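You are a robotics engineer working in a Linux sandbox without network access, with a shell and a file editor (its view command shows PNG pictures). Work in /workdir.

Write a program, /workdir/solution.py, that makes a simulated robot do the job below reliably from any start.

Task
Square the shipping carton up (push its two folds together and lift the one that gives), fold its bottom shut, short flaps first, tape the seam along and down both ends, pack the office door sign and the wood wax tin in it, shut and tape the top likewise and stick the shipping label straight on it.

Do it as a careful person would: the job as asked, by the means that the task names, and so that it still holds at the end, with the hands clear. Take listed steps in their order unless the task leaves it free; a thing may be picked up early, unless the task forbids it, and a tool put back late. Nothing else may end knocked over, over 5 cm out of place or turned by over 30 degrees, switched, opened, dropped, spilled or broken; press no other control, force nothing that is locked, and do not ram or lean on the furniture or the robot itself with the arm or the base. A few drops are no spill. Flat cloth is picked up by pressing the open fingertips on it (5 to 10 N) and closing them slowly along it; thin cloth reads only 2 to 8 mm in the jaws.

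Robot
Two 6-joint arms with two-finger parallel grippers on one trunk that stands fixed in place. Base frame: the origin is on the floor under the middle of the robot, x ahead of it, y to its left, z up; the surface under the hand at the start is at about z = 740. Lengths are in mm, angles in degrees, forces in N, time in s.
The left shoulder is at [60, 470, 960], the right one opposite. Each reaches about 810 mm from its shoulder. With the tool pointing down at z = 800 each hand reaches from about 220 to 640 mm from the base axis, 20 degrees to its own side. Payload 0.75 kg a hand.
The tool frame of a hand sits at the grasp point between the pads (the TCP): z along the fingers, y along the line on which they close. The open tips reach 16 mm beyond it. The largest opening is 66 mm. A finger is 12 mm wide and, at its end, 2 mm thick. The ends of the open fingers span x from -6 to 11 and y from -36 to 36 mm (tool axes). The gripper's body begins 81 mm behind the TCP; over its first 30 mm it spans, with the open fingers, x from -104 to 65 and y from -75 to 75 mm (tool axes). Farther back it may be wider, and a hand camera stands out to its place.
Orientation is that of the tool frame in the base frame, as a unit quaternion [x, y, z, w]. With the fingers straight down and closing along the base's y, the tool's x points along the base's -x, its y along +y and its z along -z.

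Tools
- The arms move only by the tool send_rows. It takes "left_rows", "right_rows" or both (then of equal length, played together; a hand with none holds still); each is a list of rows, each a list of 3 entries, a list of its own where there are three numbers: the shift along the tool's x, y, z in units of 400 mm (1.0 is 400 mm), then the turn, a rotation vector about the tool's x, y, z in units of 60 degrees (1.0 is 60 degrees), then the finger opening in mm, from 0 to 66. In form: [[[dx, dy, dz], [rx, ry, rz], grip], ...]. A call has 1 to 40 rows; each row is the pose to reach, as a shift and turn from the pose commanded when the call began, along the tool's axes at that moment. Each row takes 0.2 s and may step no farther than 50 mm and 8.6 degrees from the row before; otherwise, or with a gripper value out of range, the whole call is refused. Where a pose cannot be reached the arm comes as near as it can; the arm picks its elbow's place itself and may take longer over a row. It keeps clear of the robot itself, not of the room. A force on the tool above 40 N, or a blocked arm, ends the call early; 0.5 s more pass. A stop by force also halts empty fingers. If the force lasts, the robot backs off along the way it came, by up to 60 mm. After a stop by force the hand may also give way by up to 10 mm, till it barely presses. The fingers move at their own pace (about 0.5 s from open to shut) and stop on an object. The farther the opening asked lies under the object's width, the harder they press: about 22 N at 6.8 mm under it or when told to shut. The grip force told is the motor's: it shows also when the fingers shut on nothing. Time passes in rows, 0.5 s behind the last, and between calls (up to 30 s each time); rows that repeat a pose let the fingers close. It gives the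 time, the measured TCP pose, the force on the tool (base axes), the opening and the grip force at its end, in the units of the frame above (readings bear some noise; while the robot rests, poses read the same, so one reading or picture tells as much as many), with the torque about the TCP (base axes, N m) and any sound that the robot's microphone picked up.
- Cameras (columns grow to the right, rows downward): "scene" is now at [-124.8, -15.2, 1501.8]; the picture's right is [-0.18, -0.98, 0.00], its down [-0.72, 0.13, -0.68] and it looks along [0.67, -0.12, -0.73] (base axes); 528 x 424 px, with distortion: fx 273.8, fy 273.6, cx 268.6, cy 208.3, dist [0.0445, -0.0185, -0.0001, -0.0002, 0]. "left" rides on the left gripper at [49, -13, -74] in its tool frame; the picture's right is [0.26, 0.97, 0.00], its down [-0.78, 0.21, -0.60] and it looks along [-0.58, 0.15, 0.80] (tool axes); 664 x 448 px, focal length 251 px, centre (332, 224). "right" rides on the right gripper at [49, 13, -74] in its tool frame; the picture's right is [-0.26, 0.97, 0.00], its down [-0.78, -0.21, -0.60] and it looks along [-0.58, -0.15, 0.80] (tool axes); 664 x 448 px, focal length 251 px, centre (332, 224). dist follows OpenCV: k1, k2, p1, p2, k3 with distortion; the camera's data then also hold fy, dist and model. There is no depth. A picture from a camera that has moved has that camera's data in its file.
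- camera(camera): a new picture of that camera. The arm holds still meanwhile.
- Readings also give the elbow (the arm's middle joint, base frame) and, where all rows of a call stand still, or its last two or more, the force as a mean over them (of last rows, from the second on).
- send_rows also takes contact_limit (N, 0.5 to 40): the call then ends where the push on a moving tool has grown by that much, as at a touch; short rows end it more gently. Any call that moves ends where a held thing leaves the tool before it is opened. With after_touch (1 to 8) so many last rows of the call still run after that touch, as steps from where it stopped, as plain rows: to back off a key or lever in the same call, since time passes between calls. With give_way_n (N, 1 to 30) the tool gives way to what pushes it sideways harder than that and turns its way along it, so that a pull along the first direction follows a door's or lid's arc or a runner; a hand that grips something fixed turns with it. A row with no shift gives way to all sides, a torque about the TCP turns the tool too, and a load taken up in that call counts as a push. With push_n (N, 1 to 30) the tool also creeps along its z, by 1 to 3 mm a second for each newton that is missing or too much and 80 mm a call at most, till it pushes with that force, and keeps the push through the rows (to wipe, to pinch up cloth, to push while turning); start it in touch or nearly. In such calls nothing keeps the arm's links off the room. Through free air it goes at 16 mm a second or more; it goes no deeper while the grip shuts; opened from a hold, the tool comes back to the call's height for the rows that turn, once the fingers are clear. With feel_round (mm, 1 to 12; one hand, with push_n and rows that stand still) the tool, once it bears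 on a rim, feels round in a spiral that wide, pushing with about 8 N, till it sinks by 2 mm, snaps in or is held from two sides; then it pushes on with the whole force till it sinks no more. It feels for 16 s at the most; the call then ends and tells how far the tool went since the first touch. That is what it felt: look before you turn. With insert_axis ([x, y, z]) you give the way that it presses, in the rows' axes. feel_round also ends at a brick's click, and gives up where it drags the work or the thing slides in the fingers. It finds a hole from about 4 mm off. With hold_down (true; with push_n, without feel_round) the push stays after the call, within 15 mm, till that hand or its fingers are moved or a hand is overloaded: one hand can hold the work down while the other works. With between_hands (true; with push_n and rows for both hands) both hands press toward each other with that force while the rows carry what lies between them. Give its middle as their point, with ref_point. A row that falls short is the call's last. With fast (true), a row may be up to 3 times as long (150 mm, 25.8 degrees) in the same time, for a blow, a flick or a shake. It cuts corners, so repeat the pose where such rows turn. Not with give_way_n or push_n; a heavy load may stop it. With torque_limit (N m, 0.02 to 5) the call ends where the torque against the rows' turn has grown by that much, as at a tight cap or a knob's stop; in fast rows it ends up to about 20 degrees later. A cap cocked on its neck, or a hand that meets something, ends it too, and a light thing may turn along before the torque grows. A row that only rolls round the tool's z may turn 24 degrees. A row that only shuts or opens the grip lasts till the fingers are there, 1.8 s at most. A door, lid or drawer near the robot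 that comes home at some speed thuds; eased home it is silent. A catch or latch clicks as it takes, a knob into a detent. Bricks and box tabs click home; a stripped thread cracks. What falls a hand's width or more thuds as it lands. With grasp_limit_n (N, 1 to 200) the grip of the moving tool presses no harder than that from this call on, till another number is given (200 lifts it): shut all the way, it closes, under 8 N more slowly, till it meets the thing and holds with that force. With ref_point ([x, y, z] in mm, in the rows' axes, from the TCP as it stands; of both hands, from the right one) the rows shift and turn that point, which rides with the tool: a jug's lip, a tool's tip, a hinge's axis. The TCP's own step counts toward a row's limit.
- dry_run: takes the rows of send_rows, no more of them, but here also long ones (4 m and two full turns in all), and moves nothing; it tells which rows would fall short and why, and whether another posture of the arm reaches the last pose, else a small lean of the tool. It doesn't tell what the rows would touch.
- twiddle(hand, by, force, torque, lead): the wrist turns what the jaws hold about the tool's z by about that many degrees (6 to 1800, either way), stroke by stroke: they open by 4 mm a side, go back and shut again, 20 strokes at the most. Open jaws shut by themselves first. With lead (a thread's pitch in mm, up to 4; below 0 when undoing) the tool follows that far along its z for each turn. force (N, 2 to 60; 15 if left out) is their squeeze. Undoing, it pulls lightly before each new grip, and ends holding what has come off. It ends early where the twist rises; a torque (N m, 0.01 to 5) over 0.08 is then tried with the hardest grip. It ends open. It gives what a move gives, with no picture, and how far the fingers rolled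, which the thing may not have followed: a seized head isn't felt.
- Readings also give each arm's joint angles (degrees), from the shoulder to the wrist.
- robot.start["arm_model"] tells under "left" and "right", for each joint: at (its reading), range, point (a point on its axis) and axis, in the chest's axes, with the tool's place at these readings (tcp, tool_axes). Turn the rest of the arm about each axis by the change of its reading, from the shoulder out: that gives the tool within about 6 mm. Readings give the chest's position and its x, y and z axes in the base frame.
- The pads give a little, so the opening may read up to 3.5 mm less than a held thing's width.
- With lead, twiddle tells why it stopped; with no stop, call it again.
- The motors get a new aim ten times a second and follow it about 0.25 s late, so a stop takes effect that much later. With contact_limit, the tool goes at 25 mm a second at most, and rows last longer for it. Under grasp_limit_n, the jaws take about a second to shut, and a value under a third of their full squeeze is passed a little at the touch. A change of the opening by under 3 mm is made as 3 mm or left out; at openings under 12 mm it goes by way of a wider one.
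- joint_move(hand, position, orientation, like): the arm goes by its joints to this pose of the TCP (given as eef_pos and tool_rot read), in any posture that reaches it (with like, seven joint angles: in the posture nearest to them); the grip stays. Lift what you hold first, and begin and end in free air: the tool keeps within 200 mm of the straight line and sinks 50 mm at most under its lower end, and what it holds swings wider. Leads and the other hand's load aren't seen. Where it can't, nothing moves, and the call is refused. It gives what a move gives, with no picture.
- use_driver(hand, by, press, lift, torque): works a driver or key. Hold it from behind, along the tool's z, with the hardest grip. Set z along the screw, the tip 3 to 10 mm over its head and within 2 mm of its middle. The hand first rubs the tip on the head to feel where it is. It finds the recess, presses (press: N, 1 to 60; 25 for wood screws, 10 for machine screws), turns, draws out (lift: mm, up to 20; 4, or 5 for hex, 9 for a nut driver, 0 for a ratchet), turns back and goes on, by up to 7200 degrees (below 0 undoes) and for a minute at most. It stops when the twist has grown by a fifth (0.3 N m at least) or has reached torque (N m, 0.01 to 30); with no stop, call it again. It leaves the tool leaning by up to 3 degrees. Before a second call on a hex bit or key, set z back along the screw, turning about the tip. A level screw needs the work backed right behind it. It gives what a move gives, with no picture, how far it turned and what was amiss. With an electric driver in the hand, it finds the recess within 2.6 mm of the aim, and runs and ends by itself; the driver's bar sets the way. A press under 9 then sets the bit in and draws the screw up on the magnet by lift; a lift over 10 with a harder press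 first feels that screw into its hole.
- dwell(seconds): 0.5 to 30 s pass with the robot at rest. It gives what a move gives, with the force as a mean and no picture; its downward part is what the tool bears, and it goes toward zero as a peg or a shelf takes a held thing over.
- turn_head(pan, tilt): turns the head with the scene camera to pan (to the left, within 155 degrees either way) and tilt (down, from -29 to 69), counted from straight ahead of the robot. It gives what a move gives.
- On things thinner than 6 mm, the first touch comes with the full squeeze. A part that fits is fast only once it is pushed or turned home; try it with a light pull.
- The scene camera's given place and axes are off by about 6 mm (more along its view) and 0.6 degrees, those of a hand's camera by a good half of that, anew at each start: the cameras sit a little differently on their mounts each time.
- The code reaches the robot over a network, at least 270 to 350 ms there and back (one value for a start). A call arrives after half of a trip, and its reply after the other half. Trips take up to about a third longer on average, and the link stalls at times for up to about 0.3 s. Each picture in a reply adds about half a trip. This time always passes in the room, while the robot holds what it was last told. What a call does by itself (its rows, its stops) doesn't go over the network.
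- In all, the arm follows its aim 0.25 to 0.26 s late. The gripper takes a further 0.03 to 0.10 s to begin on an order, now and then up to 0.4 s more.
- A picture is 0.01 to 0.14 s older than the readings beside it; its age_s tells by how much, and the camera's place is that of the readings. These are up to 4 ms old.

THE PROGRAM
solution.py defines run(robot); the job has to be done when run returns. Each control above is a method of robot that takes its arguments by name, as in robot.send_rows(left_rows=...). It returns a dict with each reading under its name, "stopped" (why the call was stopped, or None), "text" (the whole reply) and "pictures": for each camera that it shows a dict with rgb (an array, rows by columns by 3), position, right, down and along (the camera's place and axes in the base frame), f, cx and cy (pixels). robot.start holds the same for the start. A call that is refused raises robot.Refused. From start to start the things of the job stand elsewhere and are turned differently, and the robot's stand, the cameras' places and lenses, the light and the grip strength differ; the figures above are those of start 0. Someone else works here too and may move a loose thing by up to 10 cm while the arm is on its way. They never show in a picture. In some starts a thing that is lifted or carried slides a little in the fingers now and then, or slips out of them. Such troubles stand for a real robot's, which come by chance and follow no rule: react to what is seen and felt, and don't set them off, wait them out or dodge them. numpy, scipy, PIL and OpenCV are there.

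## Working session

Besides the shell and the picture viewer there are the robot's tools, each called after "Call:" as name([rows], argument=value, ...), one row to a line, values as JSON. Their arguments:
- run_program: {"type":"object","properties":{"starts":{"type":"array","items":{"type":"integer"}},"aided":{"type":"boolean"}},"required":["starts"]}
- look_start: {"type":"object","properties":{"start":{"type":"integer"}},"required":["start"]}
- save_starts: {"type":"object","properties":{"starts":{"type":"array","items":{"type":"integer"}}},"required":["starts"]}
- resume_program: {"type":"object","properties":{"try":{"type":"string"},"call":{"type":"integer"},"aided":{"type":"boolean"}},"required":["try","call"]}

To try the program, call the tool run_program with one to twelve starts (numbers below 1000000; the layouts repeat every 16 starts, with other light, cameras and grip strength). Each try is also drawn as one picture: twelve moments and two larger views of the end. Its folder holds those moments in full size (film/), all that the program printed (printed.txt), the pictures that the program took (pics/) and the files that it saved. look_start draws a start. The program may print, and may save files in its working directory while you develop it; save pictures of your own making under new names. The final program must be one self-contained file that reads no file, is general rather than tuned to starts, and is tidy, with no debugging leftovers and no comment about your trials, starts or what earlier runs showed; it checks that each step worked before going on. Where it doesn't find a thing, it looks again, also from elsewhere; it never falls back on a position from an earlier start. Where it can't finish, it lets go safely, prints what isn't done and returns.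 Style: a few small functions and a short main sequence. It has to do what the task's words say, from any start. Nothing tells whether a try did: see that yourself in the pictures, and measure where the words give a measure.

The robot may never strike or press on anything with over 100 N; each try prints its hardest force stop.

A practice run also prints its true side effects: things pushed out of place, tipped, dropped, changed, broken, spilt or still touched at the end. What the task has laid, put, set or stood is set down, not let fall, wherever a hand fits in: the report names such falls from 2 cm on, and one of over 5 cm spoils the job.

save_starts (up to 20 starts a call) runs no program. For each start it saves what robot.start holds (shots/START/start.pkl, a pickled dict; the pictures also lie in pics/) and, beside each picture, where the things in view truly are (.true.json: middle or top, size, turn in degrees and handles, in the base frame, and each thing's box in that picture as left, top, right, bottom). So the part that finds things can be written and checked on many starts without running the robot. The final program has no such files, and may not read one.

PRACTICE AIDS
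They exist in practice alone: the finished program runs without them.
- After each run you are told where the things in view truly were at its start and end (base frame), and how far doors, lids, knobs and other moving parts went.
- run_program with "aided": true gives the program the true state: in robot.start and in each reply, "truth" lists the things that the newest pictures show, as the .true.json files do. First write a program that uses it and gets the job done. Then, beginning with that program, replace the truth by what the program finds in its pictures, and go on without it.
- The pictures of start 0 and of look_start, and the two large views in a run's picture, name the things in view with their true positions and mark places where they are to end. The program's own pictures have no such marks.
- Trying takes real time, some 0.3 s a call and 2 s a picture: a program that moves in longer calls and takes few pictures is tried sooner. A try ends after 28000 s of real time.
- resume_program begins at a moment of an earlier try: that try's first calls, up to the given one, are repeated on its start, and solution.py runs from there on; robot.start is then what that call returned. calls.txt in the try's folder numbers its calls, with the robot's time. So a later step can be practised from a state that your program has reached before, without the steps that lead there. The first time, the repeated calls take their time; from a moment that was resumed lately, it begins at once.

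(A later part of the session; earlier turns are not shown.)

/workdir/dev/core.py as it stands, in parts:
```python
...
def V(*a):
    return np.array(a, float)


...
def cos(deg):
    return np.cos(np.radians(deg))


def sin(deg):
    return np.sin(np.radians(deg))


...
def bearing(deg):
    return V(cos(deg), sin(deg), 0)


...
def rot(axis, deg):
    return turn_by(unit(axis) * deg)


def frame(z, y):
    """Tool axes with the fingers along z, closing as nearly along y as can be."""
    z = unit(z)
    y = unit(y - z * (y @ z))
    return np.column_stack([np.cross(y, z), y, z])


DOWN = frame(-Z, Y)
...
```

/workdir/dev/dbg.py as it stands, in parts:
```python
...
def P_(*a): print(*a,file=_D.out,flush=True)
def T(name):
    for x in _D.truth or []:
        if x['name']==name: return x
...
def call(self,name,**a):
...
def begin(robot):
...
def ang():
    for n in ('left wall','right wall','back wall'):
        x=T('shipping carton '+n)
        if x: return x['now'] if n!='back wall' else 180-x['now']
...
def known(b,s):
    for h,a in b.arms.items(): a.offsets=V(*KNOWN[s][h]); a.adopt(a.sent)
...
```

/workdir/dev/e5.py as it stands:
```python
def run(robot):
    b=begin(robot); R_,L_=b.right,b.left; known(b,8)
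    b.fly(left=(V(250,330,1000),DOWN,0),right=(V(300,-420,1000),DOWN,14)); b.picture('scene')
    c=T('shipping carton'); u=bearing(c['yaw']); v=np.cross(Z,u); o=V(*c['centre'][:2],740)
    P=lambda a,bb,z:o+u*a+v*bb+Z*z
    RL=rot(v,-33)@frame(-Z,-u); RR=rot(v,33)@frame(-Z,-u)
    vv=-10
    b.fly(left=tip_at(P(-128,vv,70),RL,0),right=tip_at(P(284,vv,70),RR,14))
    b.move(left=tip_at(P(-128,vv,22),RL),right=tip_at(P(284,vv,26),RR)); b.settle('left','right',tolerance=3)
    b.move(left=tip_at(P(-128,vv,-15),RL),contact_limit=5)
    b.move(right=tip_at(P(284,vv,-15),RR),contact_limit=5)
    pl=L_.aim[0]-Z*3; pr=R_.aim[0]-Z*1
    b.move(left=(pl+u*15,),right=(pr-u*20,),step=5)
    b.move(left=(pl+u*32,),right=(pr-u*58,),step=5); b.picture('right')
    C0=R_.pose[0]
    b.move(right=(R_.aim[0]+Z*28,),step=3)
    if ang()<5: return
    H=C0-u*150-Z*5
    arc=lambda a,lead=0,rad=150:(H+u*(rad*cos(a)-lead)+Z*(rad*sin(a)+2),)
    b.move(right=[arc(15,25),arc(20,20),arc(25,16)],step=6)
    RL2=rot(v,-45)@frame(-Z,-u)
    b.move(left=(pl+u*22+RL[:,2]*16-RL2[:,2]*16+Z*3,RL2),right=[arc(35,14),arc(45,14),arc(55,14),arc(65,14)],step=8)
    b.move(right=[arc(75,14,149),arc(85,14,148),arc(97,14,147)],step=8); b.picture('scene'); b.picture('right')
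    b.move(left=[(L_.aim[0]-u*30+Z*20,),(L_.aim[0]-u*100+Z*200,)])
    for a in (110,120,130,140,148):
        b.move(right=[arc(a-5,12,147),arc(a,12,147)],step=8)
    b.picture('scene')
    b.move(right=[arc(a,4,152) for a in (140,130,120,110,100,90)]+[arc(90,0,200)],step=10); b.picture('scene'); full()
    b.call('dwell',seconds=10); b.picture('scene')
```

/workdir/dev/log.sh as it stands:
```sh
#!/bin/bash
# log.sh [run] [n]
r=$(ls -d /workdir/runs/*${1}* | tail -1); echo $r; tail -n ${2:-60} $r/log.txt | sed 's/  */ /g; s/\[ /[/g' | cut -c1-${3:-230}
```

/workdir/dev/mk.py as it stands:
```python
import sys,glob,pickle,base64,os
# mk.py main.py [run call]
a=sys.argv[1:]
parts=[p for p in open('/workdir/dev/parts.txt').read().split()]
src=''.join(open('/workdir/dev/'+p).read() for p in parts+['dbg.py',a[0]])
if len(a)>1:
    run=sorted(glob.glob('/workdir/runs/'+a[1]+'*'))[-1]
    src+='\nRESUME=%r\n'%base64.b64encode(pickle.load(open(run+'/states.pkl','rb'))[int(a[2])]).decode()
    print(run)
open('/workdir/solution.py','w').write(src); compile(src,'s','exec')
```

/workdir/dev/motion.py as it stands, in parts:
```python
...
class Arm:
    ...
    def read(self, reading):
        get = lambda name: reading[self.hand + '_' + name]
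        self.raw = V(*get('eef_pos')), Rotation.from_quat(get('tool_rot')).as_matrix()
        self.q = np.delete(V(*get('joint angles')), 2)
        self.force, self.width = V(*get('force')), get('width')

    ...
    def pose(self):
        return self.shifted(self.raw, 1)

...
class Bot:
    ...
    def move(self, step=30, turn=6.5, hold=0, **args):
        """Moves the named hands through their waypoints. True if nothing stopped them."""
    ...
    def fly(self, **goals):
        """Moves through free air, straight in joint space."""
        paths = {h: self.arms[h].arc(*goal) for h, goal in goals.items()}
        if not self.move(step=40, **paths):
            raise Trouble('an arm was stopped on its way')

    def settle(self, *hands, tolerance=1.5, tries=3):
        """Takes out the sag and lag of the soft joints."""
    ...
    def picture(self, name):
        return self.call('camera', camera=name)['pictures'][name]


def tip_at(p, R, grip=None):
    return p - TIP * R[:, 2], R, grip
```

View /tmp/m.png

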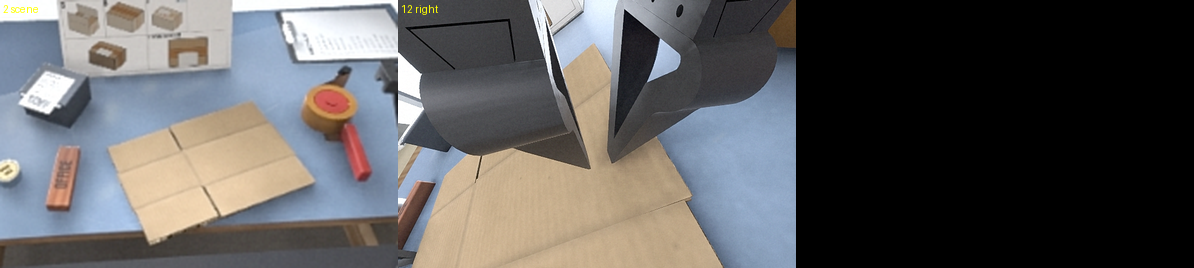

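```bash
cd /workdir; cat > dev/e6.py <<'E'
def run(robot):
    b=begin(robot); R_,L_=b.right,b.left; known(b,8)
    b.fly(left=(V(250,330,1000),DOWN,0),right=(V(300,-420,1000),DOWN,14)); b.picture('scene')
    c=T('shipping carton'); u=bearing(c['yaw']); v=np.cross(Z,u); o=V(*c['centre'][:2],740)
    P=lambda a,bb,z:o+u*a+v*bb+Z*z
    RL=rot(v,-33)@frame(-Z,-u); RR=rot(v,33)@frame(-Z,-u)
    vv=-10
    b.fly(left=tip_at(P(-135,vv,70),RL,0),right=tip_at(P(284,vv,70),RR,14))
    for h,uu,R in (('left',-135,RL),('right',284,RR)):
        a=b.arms[h]
        for lim,st in ((6,30),(9,30),(6,2),(9,2)):
            b.move(**{h:tip_at(P(uu,vv,50),R)}); b.move(**{h:tip_at(P(uu,vv,20),R)})
            b.move(**{h:tip_at(P(uu,vv,-15),R)},contact_limit=lim,step=st); P_('   lim',lim,st,b.reply['text'][-200:].replace('\n','|') if st==2 and lim==6 else '')
        b.move(**{h:tip_at(P(uu,vv,50),R)}); b.move(**{h:tip_at(P(uu,vv,20),R)})
        for k in range(17,-9,-3): b.move(**{h:tip_at(P(uu,vv,k),R)})
        for n in (3,8):
            b.move(**{h:(a.aim[0]+Z*50,)}); b.move(**{h:(a.pose[0]-Z*(a.pose[0][2]-775),)})
            b.move(**{h:(None,)},hold=12,push_n=n,insert_axis=list(R.T@-Z)); P_('  push',n,b.reply['text'].replace('\n','|')[-420:])
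            b.move(**{h:(None,)},hold=1)
        b.move(**{h:(a.aim[0]+Z*50,)})
E
python3 dev/mk.py e6.py
```

```text
(no output)
```

Call:
run_program(starts=[8], aided=true)

```text
start 8: the program ran to its end; ended at 96 s after 67 calls; force stops 0; side effects: none; picture: runs/015_start8/film.png
truly, at the start (base frame, mm): shipping carton middle [401.0, -87.0, 742.0], turned -72.0 degrees; office door sign middle [406.0, 142.0, 752.0], turned -7.0 degrees; shipping carton inside top [358.0, -101.0, 818.0], turned -72.0 degrees; wood wax tin middle [423.0, 258.0, 753.0], turned -49.0 degrees; shipping label middle [599.0, 179.0, 815.0], turned -117.0 degrees; shipping carton left bottom flap middle [309.0, -80.0, 748.0], turned to 0.0 degrees (shut 90.0, open 0.0); shipping carton front bottom flap middle [316.0, -115.0, 742.0], turned to 0.0 degrees (shut 90.0, open 0.0); shipping carton left wall middle [390.0, -54.0, 748.0], turned to 2.0 degrees (shut 90.0, open 0.0); shipping carton left top flap middle [470.0, -27.0, 748.0], turned to 0.0 degrees (shut 90.0, open 0.0); shipping carton back bottom flap middle [363.0, -257.0, 751.0], turned to 0.0 degrees (shut 90.0, open 0.0); shipping carton front top flap middle [485.0, -59.0, 742.0], turned to 0.0 degrees (shut 90.0, open 0.0); shipping carton back wall middle [448.0, -229.0, 751.0], turned to 178.0 degrees (shut 90.0, open 0.0); label feeder middle [622.0, 167.0, 777.0], turned -117.0 degrees; shipping carton back top flap middle [532.0, -202.0, 751.0], turned to 0.0 degrees (shut 90.0, open 0.0)
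truly, at the end (base frame, mm): shipping carton middle [401.0, -87.0, 742.0], turned -72.0 degrees; office door sign middle [406.0, 142.0, 752.0], turned -7.0 degrees; shipping carton inside top [358.0, -101.0, 818.0], turned -72.0 degrees; wood wax tin middle [423.0, 258.0, 753.0], turned -49.0 degrees; shipping label middle [599.0, 179.0, 815.0], turned -117.0 degrees; shipping carton right wall middle [459.0, -263.0, 744.0], turned to 2.0 degrees (shut 90.0, open 0.0); shipping carton left wall middle [390.0, -54.0, 748.0], turned to 2.0 degrees (shut 90.0, open 0.0); shipping carton right bottom flap middle [378.0, -289.0, 744.0], turned to -0.0 degrees (shut 90.0, open 0.0); shipping carton back wall middle [448.0, -229.0, 751.0], turned to 178.0 degrees (shut 90.0, open 0.0); red tape gun middle [514.0, -454.0, 769.0], turned -6.0 degrees; shipping carton right top flap middle [539.0, -236.0, 744.0], turned to -0.0 degrees (shut 90.0, open 0.0); shipping carton left bottom flap middle [309.0, -80.0, 748.0], turned to 0.0 degrees (shut 90.0, open 0.0); shipping carton left top flap middle [470.0, -27.0, 748.0], turned to 0.0 degrees (shut 90.0, open 0.0); shipping carton back bottom flap middle [363.0, -257.0, 751.0], turned to 0.0 degrees (shut 90.0, open 0.0); shipping carton back top flap middle [532.0, -202.0, 751.0], turned to 0.0 degrees (shut 90.0, open 0.0); shipping carton front bottom flap middle [316.0, -115.0, 742.0], turned to 0.0 degrees (shut 90.0, open 0.0)
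truly, parts that move: shipping carton left bottom flap turns from 90 (shut) to 0 (open) degrees: 0 at the start, 0 to 0 on the way, 0 at the end; shipping carton front bottom flap turns from 90 (shut) to 0 (open) degrees: 0 at the start, 0 to 0 on the way, 0 at the end; shipping carton left wall turns from 90 (shut) to 0 (open) degrees: 2 at the start, 2 to 2 on the way, 2 at the end; shipping carton left top flap turns from 90 (shut) to 0 (open) degrees: 0 at the start, 0 to 0 on the way, 0 at the end; shipping carton back bottom flap turns from 90 (shut) to 0 (open) degrees: 0 at the start, 0 to 0 on the way, 0 at the end; shipping carton front top flap turns from 90 (shut) to 0 (open) degrees: 0 at the start, 0 to 0 on the way, 0 at the end; shipping carton back wall turns from 90 (shut) to 0 (open) degrees: 178 at the start, 178 to 178 on the way, 178 at the end; shipping carton back top flap turns from 90 (shut) to 0 (open) degrees: 0 at the start, 0 to 0 on the way, 0 at the end
```

```bash
cd /workdir; dev/log.sh "" 100 500 | sed 's/Bw=178.*//'
```

```text
/workdir/runs/015_start8
#1 3s L[250 327 1000] e[0 -3 0][0 0 0] F[2 -2 1] w0.0 R[300 -418 999] e[0 2 -1][1 0 0] F[2 0 2] w13.6 
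#2 pic scene 
#3 7s L[347 49 825] e[0 2 2][0 0 0] F[-1 3 1] w0.0 R[477 -363 823] e[-5 5 0][1 1 0] F[-4 0 1] w13.6 
#4 8s L[349 46 807] e[2 0 4][0 0 0] F[0 2 1] w0.0 
#5 9s L[348 46 778] e[1 -1 5][0 0 0] F[0 0 1] w0.0 
#6 11s L[349 45 758] e[2 -1 0][0 0 0] F[1 -2 2] w0.0 STOP row 2 (left hand): the force on the tool changed by as much as w 
 lim 6 30 
#7 13s L[348 46 798] e[1 0 -6][0 0 0] F[3 -3 -2] w0.0 
#8 14s L[349 44 780] e[2 -2 7][0 0 0] F[0 -1 2] w0.0 
#9 16s L[349 45 758] e[2 -1 0][0 0 0] F[0 -2 2] w0.0 STOP row 2 (left hand): the force on the tool changed by as much as w 
 lim 9 30 
#10 17s L[349 46 798] e[1 0 -6][0 0 0] F[2 -2 -2] w0.0 
#11 18s L[349 46 778] e[2 -1 5][0 0 0] F[0 1 2] w0.0 
#12 21s L[348 47 758] e[1 0 0][0 0 0] F[0 1 2] w0.0 STOP row 12 (left hand): the force on the tool changed by as much as 
 lim 6 2 .0, 1.0]]|head pan, tilt: [-2.9, 51.4]|stopped in row 12 (left hand): the force on the tool changed by as much as was asked; the commanded pose now lies on the row's line, as far along as the tool got
#13 22s L[349 46 797] e[1 0 -6][0 0 0] F[2 -3 -2] w0.0 
#14 23s L[350 44 779] e[2 -2 6][-1 0 0] F[0 0 1] w0.0 
#15 27s L[348 45 758] e[1 -1 0][0 0 0] F[1 -1 1] w0.0 STOP row 13 (left hand): the force on the tool changed by as much as 
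 lim 9 2 
#16 28s L[348 46 798] e[1 -1 -6][0 0 0] F[4 -2 -2] w0.0 
#17 30s L[349 45 779] e[2 -2 5][-1 0 0] F[0 0 2] w0.0 
#18 31s L[349 45 775] e[2 -1 4][-1 0 0] F[0 1 2] w0.0 
#19 32s L[348 45 771] e[1 -2 3][-1 0 0] F[-2 1 2] w0.0 
#20 33s L[347 45 768] e[0 -2 4][-1 0 0] F[-1 1 2] w0.0 
#21 34s L[347 45 764] e[0 -1 3][-1 0 0] F[-2 1 3] w0.0 
#22 35s L[347 46 762] e[0 -1 4][0 0 0] F[0 1 1] w0.0 
#23 36s L[347 46 758] e[0 0 3][0 0 0] F[-2 2 2] w0.0 
#24 37s L[347 46 758] e[0 -1 6][0 0 0] F[-4 8 9] w0.0 
#25 38s L[348 44 758] e[1 -2 8][-1 0 0] F[-6 9 14] w0.0 
#26 39s L[348 44 758] e[1 -3 11][-1 0 0] F[-9 14 19] w0.0 
#27 40s L[348 45 790] e[1 -1 -6][0 0 0] F[2 -2 -2] w0.0 
#28 41s L[349 45 779] e[1 0 4][0 0 0] F[-1 1 2] w0.0 
#29 45s L[349 47 758] e[1 1 -17][0 0 0] F[-3 3 6] w0.0 
 push 3 0.3]|right_mean force: [-0.07, 0.09, 0.15]|right_ft_torque: [-0.03, -0.01, 0.01]|right_width: 13.6|right_grasp_force: 0.0|right_joint angles: [-0.7, 35.0, 0.0, 93.2, 36.6, 69.2, -37.8]|right_elbow: [280.9, -473.0, 1172.0]|left joints allow a turn about the tool's z of: [180.0, -170.0]|chest position: [-0.2, 0.2, 959.9]|chest axes: [[1.0, 0.0, 0.0001], [0.0, 1.0, 0.0], [-0.0001, 0.0, 1.0]]|head pan, tilt: [-2.9, 51.4]
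#30 46s L[349 46 758] e[1 1 -17][0 0 0] F[-2 2 2] w0.0 
#31 47s L[349 46 800] e[1 1 -25][0 0 0] F[1 -2 -3] w0.0 
#32 49s L[348 46 760] e[0 1 -15][0 0 0] F[-1 1 2] w0.0 
#33 52s L[349 45 758] e[1 -1 -17][-1 0 0] F[-5 9 12] w0.0 
 push 8 right_mean force: [0.06, -0.06, 0.14]|right_ft_torque: [0.02, 0.04, 0.01]|right_width: 13.6|right_grasp_force: 0.0|right_joint angles: [-0.7, 35.0, 0.0, 93.1, 36.6, 69.2, -37.8]|right_elbow: [280.9, -473.0, 1172.0]|left joints allow a turn about the tool's z of: [180.0, -170.0]|chest position: [-0.3, 0.3, 959.9]|chest axes: [[1.0, 0.0, 0.0002], [0.0, 1.0, -0.0002], [-0.0002, 0.0002, 1.0]]|head pan, tilt: [-2.9, 51.4]
#34 53s L[349 45 758] e[1 -1 -17][-1 0 0] F[-7 9 14] w0.0 
#35 55s L[348 46 793] e[-1 0 -32][0 0 0] F[3 -2 -3] w0.0 
#36 56s R[481 -363 808] e[-1 5 5][1 0 0] F[0 0 1] w13.6 
#37 57s R[481 -362 780] e[-1 6 7][1 0 0] F[0 1 2] w13.3 
#38 58s R[481 -360 777] e[-1 9 0][1 0 0] F[-1 0 1] w13.6 STOP row 1 (right hand): the force on the tool changed by as much as 
 lim 6 30 
#39 60s R[478 -360 796] e[-4 9 -8][1 1 0] F[1 0 -1] w13.6 
#40 60s R[482 -359 778] e[0 9 5][1 0 0] F[-1 0 2] w13.6 
#41 62s R[483 -359 777] e[1 10 0][1 -1 0] F[1 1 2] w13.3 STOP row 1 (right hand): the force on the tool changed by as much as 
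 lim 9 30 
#42 63s R[480 -359 797] e[-2 9 -7][1 0 0] F[2 0 -2] w13.6 
#43 64s R[481 -360 778] e[-1 9 4][1 0 0] F[-2 0 2] w13.6 
#44 66s R[481 -359 777] e[-1 9 0][1 0 0] F[0 0 2] w13.6 STOP row 4 (right hand): the force on the tool changed by as much as 
 lim 6 2 .0, 1.0]]|head pan, tilt: [-2.9, 51.4]|stopped in row 4 (right hand): the force on the tool changed by as much as was asked; the commanded pose now lies on the row's line, as far along as the tool got
#45 67s R[480 -360 797] e[-2 9 -7][1 0 0] F[2 1 -2] w13.6 
#46 68s R[482 -360 778] e[0 9 4][1 0 0] F[-2 1 3] w13.6 
#47 69s R[482 -359 777] e[0 9 0][1 0 0] F[-1 0 1] w13.6 STOP row 4 (right hand): the force on the tool changed by as much as 
 lim 9 2 
#48 70s R[481 -359 797] e[-1 9 -6][1 0 0] F[4 0 -3] w13.6 
#49 72s R[483 -360 778] e[1 9 4][1 -1 0] F[-1 0 2] w13.6 
#50 72s R[483 -359 777] e[1 10 7][1 -1 0] F[-3 -1 6] w13.3 
#51 74s R[484 -359 777] e[2 10 9][1 -1 0] F[-6 -1 10] w13.3 
#52 75s R[484 -359 777] e[2 10 12][1 -1 0] F[-7 0 17] w13.3 
#53 76s R[485 -359 777] e[3 9 15][1 -1 0] F[-8 0 21] w13.3 
#54 77s R[486 -359 776] e[4 10 18][1 -1 0] F[-10 -1 24] w13.6 
#55 78s R[488 -359 776] e[6 10 21][1 -2 0] F[-12 -1 28] w13.6 
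#56 79s R[490 -358 776] e[8 10 24][1 -2 0] F[-12 0 30] w13.6 
#57 80s R[493 -358 776] e[11 10 27][1 -2 -1] F[-12 -1 33] w13.6 
#58 81s R[493 -358 776] e[11 10 30][1 -2 -1] F[-14 -2 36] w13.6 
#59 82s R[482 -359 790] e[0 10 -6][1 0 0] F[4 0 -2] w13.6 
#60 83s R[484 -351 780] e[2 8 5][1 -1 0] F[2 0 0] w13.6 
#61 86s R[484 -350 777] e[2 8 2][1 -1 0] F[1 0 3] w13.6 
 push 3 ht_mean force: [0.01, -0.34, 5.2]|right_ft_torque: [-0.46, -0.17, -0.06]|right_width: 13.6|right_grasp_force: 0.1|right_joint angles: [0.8, 40.8, 0.0, 93.1, 39.5, 62.7, -41.7]|right_elbow: [301.1, -466.8, 1148.0]|right joints allow a turn about the tool's z of: [210.0, -130.0]|chest position: [-0.2, -0.0, 960.0]|chest axes: [[1.0, 0.0, 0.0001], [0.0, 1.0, -0.0001], [-0.0001, 0.0001, 1.0]]|head pan, tilt: [-2.9, 51.4]
#62 88s R[484 -350 777] e[2 8 2][1 -1 0] F[2 0 2] w13.6 
#63 89s R[480 -350 818] e[-2 8 -7][1 0 0] F[4 0 -2] w13.6 
#64 90s R[481 -342 779] e[1 8 4][1 -1 0] F[1 -1 2] w13.6 
#65 94s R[481 -342 777] e[2 8 2][1 -1 0] F[-2 -1 8] w13.6 
 push 8 ght_mean force: [-2.9, -1.05, 9.4]|right_ft_torque: [-0.87, -0.25, -0.26]|right_width: 13.6|right_grasp_force: 0.0|right_joint angles: [1.9, 40.5, 0.0, 93.8, 40.1, 61.9, -41.2]|right_elbow: [299.8, -461.8, 1150.0]|right joints allow a turn about the tool's z of: [210.0, -130.0]|chest position: [-0.3, 0.1, 960.0]|chest axes: [[1.0, 0.0, 0.0002], [0.0, 1.0, -0.0001], [-0.0002, 0.0001, 1.0]]|head pan, tilt: [-2.9, 51.4]
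#66 95s R[481 -342 777] e[2 8 2][1 -1 0] F[-1 -1 7] w13.6 
#67 96s R[478 -342 814] e[-2 8 -11][1 0 0] F[4 0 -2] w13.6 
```

```bash
cd /workdir; python3 - <<'E'
s=open('dev/e5.py').read()
s=s.replace("; known(b,8)","")
s=s.replace("    RL=rot(v,-33)","""    p=P(75,-10,0)
    b.fly(right=tip_at(p+Z*50,DOWN,66)); b.move(right=tip_at(p-Z*5,DOWN),contact_limit=6)
    b.move(right=(R_.aim[0]-Z*2+V(-50,10,0),),step=15); b.move(right=(R_.aim[0]+Z*60,))
    c=T('shipping carton'); u=bearing(c['yaw']); v=np.cross(Z,u); o=V(*c['centre'][:2],740)
    RL=rot(v,-33)""").replace("vv=-10","vv=-20").replace("; b.settle('left','right',tolerance=3)","")
open('dev/e5.py','w').write(s)
E
python3 dev/mk.py e5.py
```

```text
(no output)
```

Call:
run_program(starts=[11], aided=true)

```text
start 11: the program ran to its end; ended at 30 s after 14 calls; force stops 0; side effects: order box is still touched; picture: runs/016_start11/film.png
truly, at the start (base frame, mm): shipping carton middle [456.0, -57.0, 742.0], turned -79.0 degrees; office door sign middle [393.0, 158.0, 752.0], turned 173.0 degrees; shipping carton inside top [412.0, -65.0, 818.0], turned -79.0 degrees; wood wax tin middle [447.0, 309.0, 753.0], turned -99.0 degrees; shipping label middle [560.0, 192.0, 815.0], turned -80.0 degrees; shipping carton left bottom flap middle [366.0, -39.0, 748.0], turned to 0.0 degrees (shut 90.0, open 0.0); label feeder middle [585.0, 196.0, 777.0], turned -80.0 degrees; shipping carton front bottom flap middle [368.0, -74.0, 742.0], turned to 0.0 degrees (shut 90.0, open 0.0); shipping carton back bottom flap middle [397.0, -221.0, 751.0], turned to 0.0 degrees (shut 90.0, open 0.0); shipping carton left wall middle [449.0, -22.0, 748.0], turned to 2.0 degrees (shut 90.0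, open 0.0); shipping carton back wall middle [484.0, -204.0, 751.0], turned to 178.0 degrees (shut 90.0, open 0.0); shipping carton left top flap middle [532.0, -6.0, 748.0], turned to 0.0 degrees (shut 90.0, open 0.0); shipping carton front top flap middle [543.0, -40.0, 742.0], turned to 0.0 degrees (shut 90.0, open 0.0)
truly, at the end (base frame, mm): shipping carton middle [420.0, -53.0, 742.0], turned -80.0 degrees; office door sign middle [393.0, 158.0, 752.0], turned 173.0 degrees; shipping carton inside top [376.0, -61.0, 818.0], turned -80.0 degrees; wood wax tin middle [447.0, 309.0, 753.0], turned -99.0 degrees; shipping label middle [560.0, 192.0, 815.0], turned -80.0 degrees; shipping carton left wall middle [413.0, -19.0, 748.0], turned to 2.0 degrees (shut 90.0, open 0.0); shipping carton back wall middle [446.0, -201.0, 751.0], turned to 178.0 degrees (shut 90.0, open 0.0); shipping carton right bottom flap middle [369.0, -250.0, 744.0], turned to -0.0 degrees (shut 90.0, open 0.0); shipping carton left bottom flap middle [330.0, -34.0, 748.0], turned to 0.0 degrees (shut 90.0, open 0.0); shipping carton back bottom flap middle [359.0, -217.0, 751.0], turned to 0.0 degrees (shut 90.0, open 0.0); shipping carton left top flap middle [497.0, -4.0, 748.0], turned to 0.0 degrees (shut 90.0, open 0.0); shipping carton back top flap middle [534.0, -185.0, 751.0], turned to 0.0 degrees (shut 90.0, open 0.0); shipping carton front bottom flap middle [332.0, -69.0, 742.0], turned to 0.1 degrees (shut 90.0, open 0.0); shipping carton front top flap middle [507.0, -38.0, 742.0], turned to 0.0 degrees (shut 90.0, open 0.0); red tape gun middle [484.0, -455.0, 769.0], turned 30.0 degrees; label feeder middle [585.0, 196.0, 777.0], turned -80.0 degrees
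truly, parts that move: shipping carton left bottom flap turns from 90 (shut) to 0 (open) degrees: 0 at the start, 0 to 0 on the way, 0 at the end; shipping carton front bottom flap turns from 90 (shut) to 0 (open) degrees: 0 at the start, 0 to 0.1 on the way, 0.1 at the end; shipping carton back bottom flap turns from 90 (shut) to 0 (open) degrees: 0 at the start, 0 to 0 on the way, 0 at the end; shipping carton left wall turns from 90 (shut) to 0 (open) degrees: 2 at the start, 2 to 2 on the way, 2 at the end; shipping carton back wall turns from 90 (shut) to 0 (open) degrees: 178 at the start, 178 to 178 on the way, 178 at the end; shipping carton left top flap turns from 90 (shut) to 0 (open) degrees: 0 at the start, 0 to 0 on the way, 0 at the end; shipping carton front top flap turns from 90 (shut) to 0 (open) degrees: 0 at the start, 0 to 0 on the way, 0 at the end; shipping carton back top flap turns from 90 (shut) to 0 (open) degrees: 0 at the start, 0 to 0 on the way, 0 at the end
```

```bash
cd /workdir; dev/log.sh "" 50 260; python3 dev/show.py - - 3 0.6
```

```text
/workdir/runs/016_start11
#1 3s L[252 330 1000] e[2 0 0][0 0 0] F[2 -2 2] w0.0 R[301 -418 999] e[1 2 -1][1 0 0] F[2 0 1] w14.2 Bw=178 C[456, -57, 742] y-79 t0
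#2 pic scene Bw=178 C[456, -57, 742] y-79 t0
#3 7s R[460 -132 808] e[-1 1 2][0 1 0] F[-4 -3 1] w66.1 Bw=178 C[456, -57, 742] y-79 t0 lw=2
#4 10s R[464 -129 770] e[3 4 0][1 0 0] F[-1 1 1] w65.8 STOP row 2 (right hand): the force on the tool changed by as much as Bw=178 C[456, -57, 742] y-79 t0 lw=2
#5 12s R[421 -121 770] e[10 2 2][1 -1 0] F[4 3 3] w66.1 Bw=178 C[416, -48, 742] y-80 t0 lw=2
#6 13s R[411 -124 820] e[0 -1 -8][0 1 0] F[0 0 -1] w66.1 Bw=178 C[415, -48, 742] y-80 t0 lw=2
#7 17s L[375 87 824] e[3 4 0][1 0 0] F[-2 2 2] w0.0 R[448 -331 817] e[2 8 -6][1 0 0] F[3 1 -2] w14.2 Bw=178 C[415, -48, 742] y-80 t0 lw=2
#8 18s L[375 85 777] e[3 2 2][0 0 0] F[-2 1 1] w0.0 R[451 -333 782] e[5 7 2][2 -1 0] F[0 1 1] w14.2 Bw=178 C[415, -48, 742] y-80 t0 lw=2
#9 20s L[374 85 757] e[2 2 0][0 0 0] F[1 -2 1] w0.0 STOP row 2 (left hand): the force on the tool changed by as much as w Bw=178 C[415, -48, 742] y-80 t0 lw=2
#10 22s R[451 -333 774] e[5 7 0][1 -1 0] F[0 -1 1] w14.2 STOP row 1 (right hand): the force on the tool changed by as much as Bw=178 C[415, -48, 742] y-80 t0 lw=2
#11 24s L[378 74 756] e[4 5 3][0 0 0] F[-2 2 1] w0.0 R[450 -314 775] e[8 6 2][2 -1 0] F[1 0 0] w14.2 Bw=178 C[415, -48, 742] y-80 t0 lw=2
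#12 26s L[383 64 756] e[5 12 2][1 1 1] F[-8 17 13] w0.0 R[452 -301 773] e[16 -19 0][1 -1 -2] F[1 -12 5] w15.1 Bw=178 C[418, -48, 742] y-80 t0 lw=2
#13 pic right Bw=178 C[418, -48, 742] y-80 t0 lw=2 rw=2
#14 29s R[440 -276 798] e[4 7 -3][1 0 0] F[3 1 -4] w14.2 Bw=178 C[420, -53, 742] y-80 t0 lw=2 rw=2
/workdir/runs/016_start11 2
```

View /tmp/m.png

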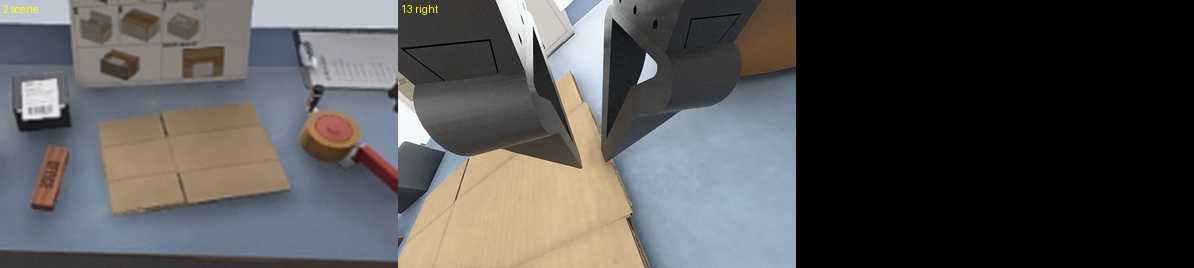

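```bash
cd /workdir; sed -i 's/V(-50,10,0)/V(-85,25,0)/; s/vv=-20/vv=-25/' dev/e5.py; python3 dev/mk.py e5.py
```

```text
(no output)
```

Call:
run_program(starts=[11], aided=true)

```text
start 11: the program ran to its end; ended at 70 s after 30 calls; force stops 0; side effects: none; picture: runs/017_start11/film.png
truly, at the start (base frame, mm): shipping carton middle [456.0, -57.0, 742.0], turned -79.0 degrees; office door sign middle [393.0, 158.0, 752.0], turned 173.0 degrees; shipping carton inside top [412.0, -65.0, 818.0], turned -79.0 degrees; wood wax tin middle [447.0, 309.0, 753.0], turned -99.0 degrees; shipping label middle [560.0, 192.0, 815.0], turned -80.0 degrees; shipping carton left bottom flap middle [366.0, -39.0, 748.0], turned to 0.0 degrees (shut 90.0, open 0.0); label feeder middle [585.0, 196.0, 777.0], turned -80.0 degrees; shipping carton front bottom flap middle [368.0, -74.0, 742.0], turned to 0.0 degrees (shut 90.0, open 0.0); shipping carton back bottom flap middle [397.0, -221.0, 751.0], turned to 0.0 degrees (shut 90.0, open 0.0); shipping carton left wall middle [449.0, -22.0, 748.0], turned to 2.0 degrees (shut 90.0, open 0.0); shipping carton back wall middle [484.0, -204.0, 751.0], turned to 178.0 degrees (shut 90.0, open 0.0); shipping carton left top flap middle [532.0, -6.0, 748.0], turned to 0.0 degrees (shut 90.0, open 0.0); shipping carton front top flap middle [543.0, -40.0, 742.0], turned to 0.0 degrees (shut 90.0, open 0.0)
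truly, at the end (base frame, mm): shipping carton middle [340.0, 86.0, 831.0], turned -77.0 degrees; office door sign middle [388.0, 174.0, 752.0], turned 175.0 degrees; wood wax tin middle [447.0, 309.0, 753.0], turned -99.0 degrees; shipping label middle [560.0, 192.0, 815.0], turned -80.0 degrees; shipping carton left wall middle [342.0, 74.0, 923.0], turned to 53.9 degrees (shut 90.0, open 0.0); shipping carton left top flap middle [425.0, 93.0, 923.0], turned to 0.0 degrees (shut 90.0, open 0.0); shipping carton back wall middle [373.0, -64.0, 834.0], turned to 126.1 degrees (shut 90.0, open 0.0); shipping carton left bottom flap middle [259.0, 56.0, 923.0], turned to 0.0 degrees (shut 90.0, open 0.0); shipping carton front top flap middle [427.0, 104.0, 832.0], turned to 1.2 degrees (shut 90.0, open 0.0); shipping carton back top flap middle [460.0, -44.0, 834.0], turned to 0.0 degrees (shut 90.0, open 0.0); shipping carton back bottom flap middle [286.0, -83.0, 833.0], turned to 0.6 degrees (shut 90.0, open 0.0); shipping carton front bottom flap middle [253.0, 66.0, 831.0], turned to 0.3 degrees (shut 90.0, open 0.0); shipping carton right wall middle [371.0, -52.0, 742.0], turned to 53.9 degrees (shut 90.0, open 0.0); shipping carton right bottom flap middle [288.0, -71.0, 742.0], turned to 1.0 degrees (shut 90.0, open 0.0); label feeder middle [585.0, 196.0, 777.0], turned -80.0 degrees; red tape gun middle [484.0, -458.0, 769.0], turned 31.0 degrees
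truly, parts that move: shipping carton left bottom flap turns from 90 (shut) to 0 (open) degrees: 0 at the start, 0 to 0 on the way, 0 at the end; shipping carton front bottom flap turns from 90 (shut) to 0 (open) degrees: 0 at the start, 0 to 0.3 on the way, 0.3 at the end; shipping carton back bottom flap turns from 90 (shut) to 0 (open) degrees: 0 at the start, 0 to 3.6 on the way, 0.6 at the end; shipping carton left wall turns from 90 (shut) to 0 (open) degrees: 2 at the start, 2 to 116.9 on the way, 53.9 at the end; shipping carton back wall turns from 90 (shut) to 0 (open) degrees: 178 at the start, 63.1 to 178 on the way, 126.1 at the end; shipping carton left top flap turns from 90 (shut) to 0 (open) degrees: 0 at the start, 0 to 0 on the way, 0 at the end; shipping carton front top flap turns from 90 (shut) to 0 (open) degrees: 0 at the start, 0 to 1.3 on the way, 1.2 at the end; shipping carton back top flap turns from 90 (shut) to 0 (open) degrees: 0 at the start, 0 to 0 on the way, 0 at the end
```

```bash
cd /workdir; dev/log.sh "" 50 260; python3 dev/show.py - - 3 0.6
```

```text
/workdir/runs/017_start11
#1 3s L[252 330 1000] e[2 0 0][0 0 0] F[2 -2 2] w0.0 R[301 -418 999] e[1 2 -1][1 0 0] F[2 0 1] w14.2 Bw=178 C[456, -57, 742] y-79 t0
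#2 pic scene Bw=178 C[456, -57, 742] y-79 t0
#3 7s R[460 -132 808] e[-1 1 2][0 1 0] F[-4 -3 1] w66.1 Bw=178 C[456, -57, 742] y-79 t0 lw=2
#4 10s R[464 -129 770] e[3 4 0][1 0 0] F[-1 1 1] w65.8 STOP row 2 (right hand): the force on the tool changed by as much as Bw=178 C[456, -57, 742] y-79 t0 lw=2
#5 12s R[385 -107 770] e[10 1 2][1 -1 0] F[3 3 3] w66.1 Bw=178 C[392, -35, 742] y-85 t0 lw=2
#6 13s R[376 -110 821] e[1 -2 -7][0 0 0] F[0 0 -1] w66.1 Bw=178 C[391, -35, 742] y-85 t0 lw=2
#7 17s L[358 102 824] e[3 3 0][0 0 0] F[-1 2 2] w0.0 R[395 -322 820] e[3 7 -4][1 0 0] F[2 0 -2] w14.2 Bw=178 C[391, -35, 742] y-85 t0 lw=2
#8 18s L[359 100 779] e[5 1 3][0 0 0] F[-1 1 1] w0.0 R[397 -322 781] e[6 7 2][2 -1 0] F[0 1 1] w14.2 Bw=178 C[391, -35, 742] y-85 t0 lw=2
#9 21s L[357 101 758] e[3 2 0][0 0 0] F[1 -2 1] w0.0 STOP row 2 (left hand): the force on the tool changed by as much as w Bw=178 C[391, -35, 742] y-85 t0 lw=2
#10 23s R[397 -323 762] e[5 6 0][2 -1 0] F[0 -1 3] w13.6 STOP row 2 (right hand): the force on the tool changed by as much as Bw=178 C[391, -35, 742] y-85 t0 lw=2
#11 24s L[360 91 758] e[5 6 3][0 0 0] F[-4 5 6] w0.0 R[395 -307 762] e[5 2 1][1 -1 0] F[-5 -4 6] w14.2 Bw=178 C[391, -35, 742] y-85 t0 lw=2
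#12 27s L[364 82 757] e[7 15 2][1 1 1] F[-12 24 19] w0.0 R[407 -298 762] e[20 -27 1][0 -1 -4] F[-4 -21 9] w11.9 Bw=178 C[397, -29, 742] y-84 t0 lw=2
#13 pic right Bw=178 C[397, -29, 742] y-84 t0 lw=2 rw=2
#14 30s R[408 -297 783] e[21 -26 -6][0 -1 -4] F[3 -16 -2] w11.6 Bw=170 C[399, -29, 742] y-84 t0 lw=10 rw=10
#15 33s R[418 -288 816] e[14 -20 -6][0 -1 -3] F[0 -11 -1] w12.5 Bw=156 C[404, -29, 742] y-82 t0 lw=24 rw=24
#16 37s L[368 85 761] e[12 5 6][0 0 1] F[0 3 6] w0.0 R[406 -205 892] e[8 -7 -3][1 0 -1] F[1 -3 0] w13.9 Bw=111 C[402, -24, 743] y-81 t1 lw=69 rw=69
#17 40s R[404 -134 906] e[13 -16 1][0 -1 -2] F[-2 -10 0] w13.0 Bw=64 C[417, -70, 761] y-78 t1 lw=116 rw=116
#18 pic scene Bw=64 C[417, -71, 761] y-78 t1 lw=116 rw=116
#19 pic right Bw=64 C[417, -71, 762] y-78 t1 lw=116 rw=116
#20 44s L[348 181 947] e[1 2 -8][1 1 0] F[0 0 -2] w0.0 Bw=94 C[369, 93, 855] y-91 t47 lw=86 rw=86
#21 46s R[392 -91 899] e[4 -4 1][1 -1 0] F[-2 -4 0] w13.9 Bw=82 C[376, 105, 849] y-86 t50 lw=98 rw=98
#22 47s R[391 -68 888] e[4 -5 2][1 -1 0] F[-3 -5 0] w13.9 Bw=73 C[383, 115, 844] y-81 t54 lw=107 rw=107
#23 49s R[387 -47 875] e[3 -4 3][0 0 0] F[-4 -6 2] w13.9 Bw=66 C[386, 126, 840] y-77 t59 ftf=1 lw=114 rtf=1 rw=114
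#24 51s R[395 -34 863] e[12 -9 9][1 -1 0] F[-4 -12 7] w13.6 Bw=63 C[391, 137, 839] y-69 t64 ftf=1 lw=117 rtf=1 rw=117
#25 52s R[408 -27 852] e[26 -14 15][1 -2 -2] F[-1 -14 11] w13.6 Bbf=4 Bw=64 C[393, 147, 843] y-65 t68 ftf=1 lw=116 rtf=1 rw=116
#26 pic scene Bbf=4 Bw=64 C[393, 147, 843] y-65 t68 ftf=1 lw=116 rtf=1 rw=116
#27 58s R[392 -148 952] e[-2 1 -7][0 0 1] F[0 -1 -3] w14.2 Bw=126 C[340, 86, 831] y-77 t54 ftf=1 lw=54 rtf=1 rw=54
#28 pic scene Bw=126 C[340, 86, 831] y-77 t54 ftf=1 lw=54 rtf=1 rw=54
 {'name': 'shipping carton', 'centre': [340.0, 86.0, 831.0], 'size': [220.0, 101.0, 4.0], 'yaw': -77.0, 'tilt': 54, 'foot_top_z': [742.0, 921.0]}
 {'name': 'shipping label', 'centre': [560.0, 192.0, 815.0], 'size': [76.0, 114.0, 0.0], 'yaw': -80.0, 'tilt': 0, 'foot_top_z': [814.0, 816.0]}
 {'name': 'shipping carton left wall', 'centre': [342.0, 74.0, 923.0], 'axis': [-0.98, -0.22, 0.0], 'pivot': [359.0, 1.0, 921.0], 'now': 53.9}
 {'name': 'shipping carton left top flap', 'centre': [425.0, 93.0, 923.0], 'handles': [[454.0, 99.0, 923.0]], 'axis': [-0.22, 0.98, 0.0], 'pivot': [388.0, 84.0, 923.0], 'now': 0.0}
 {'name': 'shipping carton back wall', 'centre': [373.0, -64.0, 834.0], 'axis': [-0.98, -0.22, 0.0], 'pivot': [387.0, -125.0, 744.0], 'now': 126.1}
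 {'name': 'shipping carton left bottom flap', 'centre': [259.0, 56.0, 923.0], 'handles': [[236.0, 26.0, 923.0]], 'axis': [0.22, -0.98, 0.0], 'pivot': [297.0, 64.0, 923.0], 'now': 0.0}
 {'name': 'shipping carton front top flap', 'centre': [427.0, 104.0, 832.0], 'handles': [[456.0, 110.0, 832.0]], 'axis': [0.13, -0.58, -0.81], 'pivot': [389.0, 97.0, 831.0], 'now': 1.2}
 {'name': 'shipping carton back top flap', 'centre': [460.0, -44.0, 834.0], 'handles': [[489.0, -38.0, 834.0]], 'axis': [-0.13, 0.58, 0.81], 'pivot': [422.0, -53.0, 834.0], 'now': 0.0}
 {'name': 'shipping carton back bottom flap', 'centre': [286.0, -83.0, 833.0], 'handles': [[262.0, -109.0, 804.0]], 'axis': [0.13, -0.58, -0.81], 'pivot': [324.0, -75.0, 834.0], 'now': 0.6}
 {'name': 'shipping carton front bottom flap', 'centre': [253.0, 66.0, 831.0], 'handles': [[219.0, 80.0, 860.0]], 'axis': [-0.13, 0.58, 0.81], 'pivot': [290.0, 75.0, 831.0], 'now': 0.3}
 {'name': 'shipping carton right wall', 'centre': [371.0, -52.0, 742.0], 'axis': [-0.98, -0.22, 0.0], 'pivot': [354.0, 21.0, 743.0], 'now': 53.9}
 {'name': 'shipping carton right top flap', 'centre': [453.0, -34.0, 743.0], 'handles': [[482.0, -27.0, 743.0]], 'axis': [0.22, -0.98, 0.0], 'pivot': [416.0, -42.0, 742.0], 'now': 1.2}
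 {'name': 'shipping carton right bottom flap', 'centre': [288.0, -71.0, 742.0], 'handles': [[253.0, -54.0, 743.0]], 'axis': [-0.22, 0.98, 0.0], 'pivot': [325.0, -62.0, 742.0], 'now': 1.0}
#30 pic scene Bw=126 C[340, 86, 831] y-77 t54 ftf=1 lw=54 rtf=1 rw=54
/workdir/runs/017_start11 7
```

View /tmp/m.png

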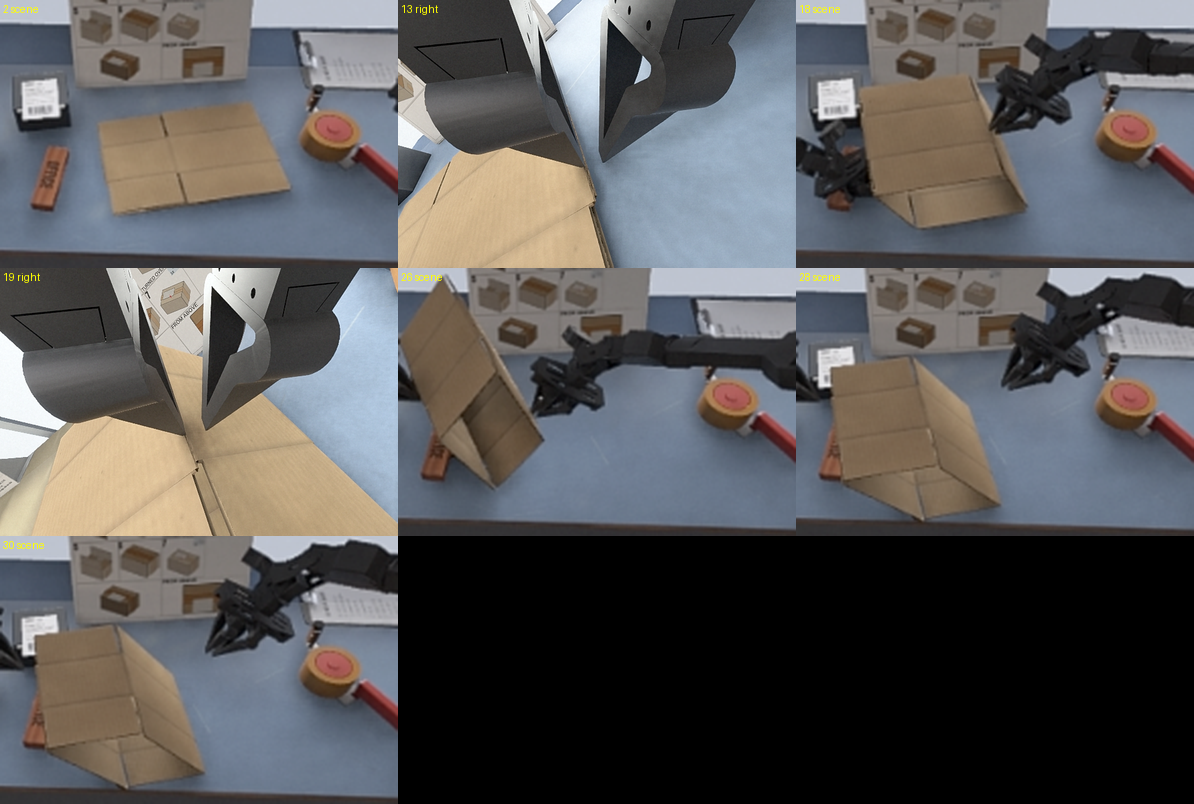

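```bash
cd /workdir; cat > dev/e7.py <<'E'
def run(robot):
    b=begin(robot); R_,L_=b.right,b.left
    c=T('shipping carton'); u=bearing(c['yaw']); v=np.cross(Z,u)
    a0=ang(); H=R_.pose[0]-u*150*cos(a0)-Z*150*sin(a0); P_(H,a0)
    arc=lambda a,lead=0,rad=150:(H+u*(rad*cos(a)-lead)+Z*(rad*sin(a)),)
    b.move(right=[arc(75,8,149),arc(82,8,147)],step=6)
    b.move(left=[(L_.aim[0]-u*20+Z*6,),(L_.aim[0]-u*70+Z*60,),(L_.aim[0]-u*170+Z*200,)],step=10); b.picture('scene')
    for a in (95,110,125,140,150,160):
        b.move(right=[arc(a-8,8,147),arc(a-4,8,147),arc(a,8,147)],step=6)
    b.picture('scene')
    b.move(right=[arc(a,4,152) for a in (150,140,130,120,110,100,90,80)]+[arc(80,0,200)],step=10); b.picture('scene')
    b.call('dwell',seconds=10); b.picture('scene')
E
python3 dev/mk.py e7.py 017 16
```

```text
/workdir/runs/017_start11
```

Call:
resume_program(try="017_start11", call=16, aided=true)

```text
start 11: the program ran to its end; ended at 78 s after 14 calls; force stops 0; side effects: order box front bottom is still touched; picture: runs/018_start11/film.png
truly, at the start (base frame, mm): shipping carton middle [456.0, -57.0, 742.0], turned -79.0 degrees; office door sign middle [393.0, 158.0, 752.0], turned 173.0 degrees; shipping carton inside top [412.0, -65.0, 818.0], turned -79.0 degrees; wood wax tin middle [447.0, 309.0, 753.0], turned -99.0 degrees; shipping label middle [560.0, 192.0, 815.0], turned -80.0 degrees; shipping carton left bottom flap middle [366.0, -39.0, 748.0], turned to 0.0 degrees (shut 90.0, open 0.0); label feeder middle [585.0, 196.0, 777.0], turned -80.0 degrees; shipping carton front bottom flap middle [368.0, -74.0, 742.0], turned to 0.0 degrees (shut 90.0, open 0.0); shipping carton back bottom flap middle [397.0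, -221.0, 751.0], turned to 0.0 degrees (shut 90.0, open 0.0); shipping carton left wall middle [449.0, -22.0, 748.0], turned to 2.0 degrees (shut 90.0, open 0.0); shipping carton back wall middle [484.0, -204.0, 751.0], turned to 178.0 degrees (shut 90.0, open 0.0); shipping carton left top flap middle [532.0, -6.0, 748.0], turned to 0.0 degrees (shut 90.0, open 0.0); shipping carton front top flap middle [543.0, -40.0, 742.0], turned to 0.0 degrees (shut 90.0, open 0.0)
truly, at the end (base frame, mm): shipping carton middle [329.0, 129.0, 763.0], turned -68.0 degrees; office door sign middle [388.0, 175.0, 752.0], turned 174.0 degrees; shipping carton inside top [288.0, 102.0, 836.0], turned -68.0 degrees; wood wax tin middle [448.0, 309.0, 753.0], turned -100.0 degrees; shipping label middle [560.0, 192.0, 815.0], turned -80.0 degrees; shipping carton left top flap middle [394.0, 193.0, 800.0], turned to 0.2 degrees (shut 90.0, open 0.0); shipping carton left wall middle [315.0, 162.0, 796.0], turned to 18.7 degrees (shut 90.0, open 0.0); shipping carton front top flap middle [412.0, 162.0, 768.0], turned to 0.9 degrees (shut 90.0, open 0.0); shipping carton left bottom flap middle [236.0, 131.0, 791.0], turned to 0.9 degrees (shut 90.0, open 0.0); shipping carton back wall middle [382.0, -9.0, 795.0], turned to 161.3 degrees (shut 90.0, open 0.0); shipping carton right wall middle [396.0, -41.0, 762.0], turned to 18.7 degrees (shut 90.0, open 0.0); shipping carton right bottom flap middle [317.0, -72.0, 757.0], turned to -0.1 degrees (shut 90.0, open 0.0); shipping carton back bottom flap middle [299.0, -41.0, 790.0], turned to 0.1 degrees (shut 90.0, open 0.0); shipping carton right top flap middle [475.0, -10.0, 766.0], turned to -0.0 degrees (shut 90.0, open 0.0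); shipping carton back top flap middle [464.0, 24.0, 799.0], turned to 0.1 degrees (shut 90.0, open 0.0); shipping carton front bottom flap middle [247.0, 97.0, 758.0], turned to 0.2 degrees (shut 90.0, open 0.0)
truly, parts that move: shipping carton left bottom flap turns from 90 (shut) to 0 (open) degrees: 0 at the start, 0 to 1.7 on the way, 0.9 at the end; shipping carton front bottom flap turns from 90 (shut) to 0 (open) degrees: 0 at the start, -0.6 to 0.3 on the way, 0.2 at the end; shipping carton back bottom flap turns from 90 (shut) to 0 (open) degrees: 0 at the start, 0 to 0.1 on the way, 0.1 at the end; shipping carton left wall turns from 90 (shut) to 0 (open) degrees: 2 at the start, 2 to 83.5 on the way, 18.7 at the end; shipping carton back wall turns from 90 (shut) to 0 (open) degrees: 178 at the start, 96.5 to 178 on the way, 161.3 at the end; shipping carton left top flap turns from 90 (shut) to 0 (open) degrees: 0 at the start, 0 to 0.4 on the way, 0.2 at the end; shipping carton front top flap turns from 90 (shut) to 0 (open) degrees: 0 at the start, 0 to 0.9 on the way, 0.9 at the end; shipping carton back top flap turns from 90 (shut) to 0 (open) degrees: 0 at the start, 0 to 0.1 on the way, 0.1 at the end
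```

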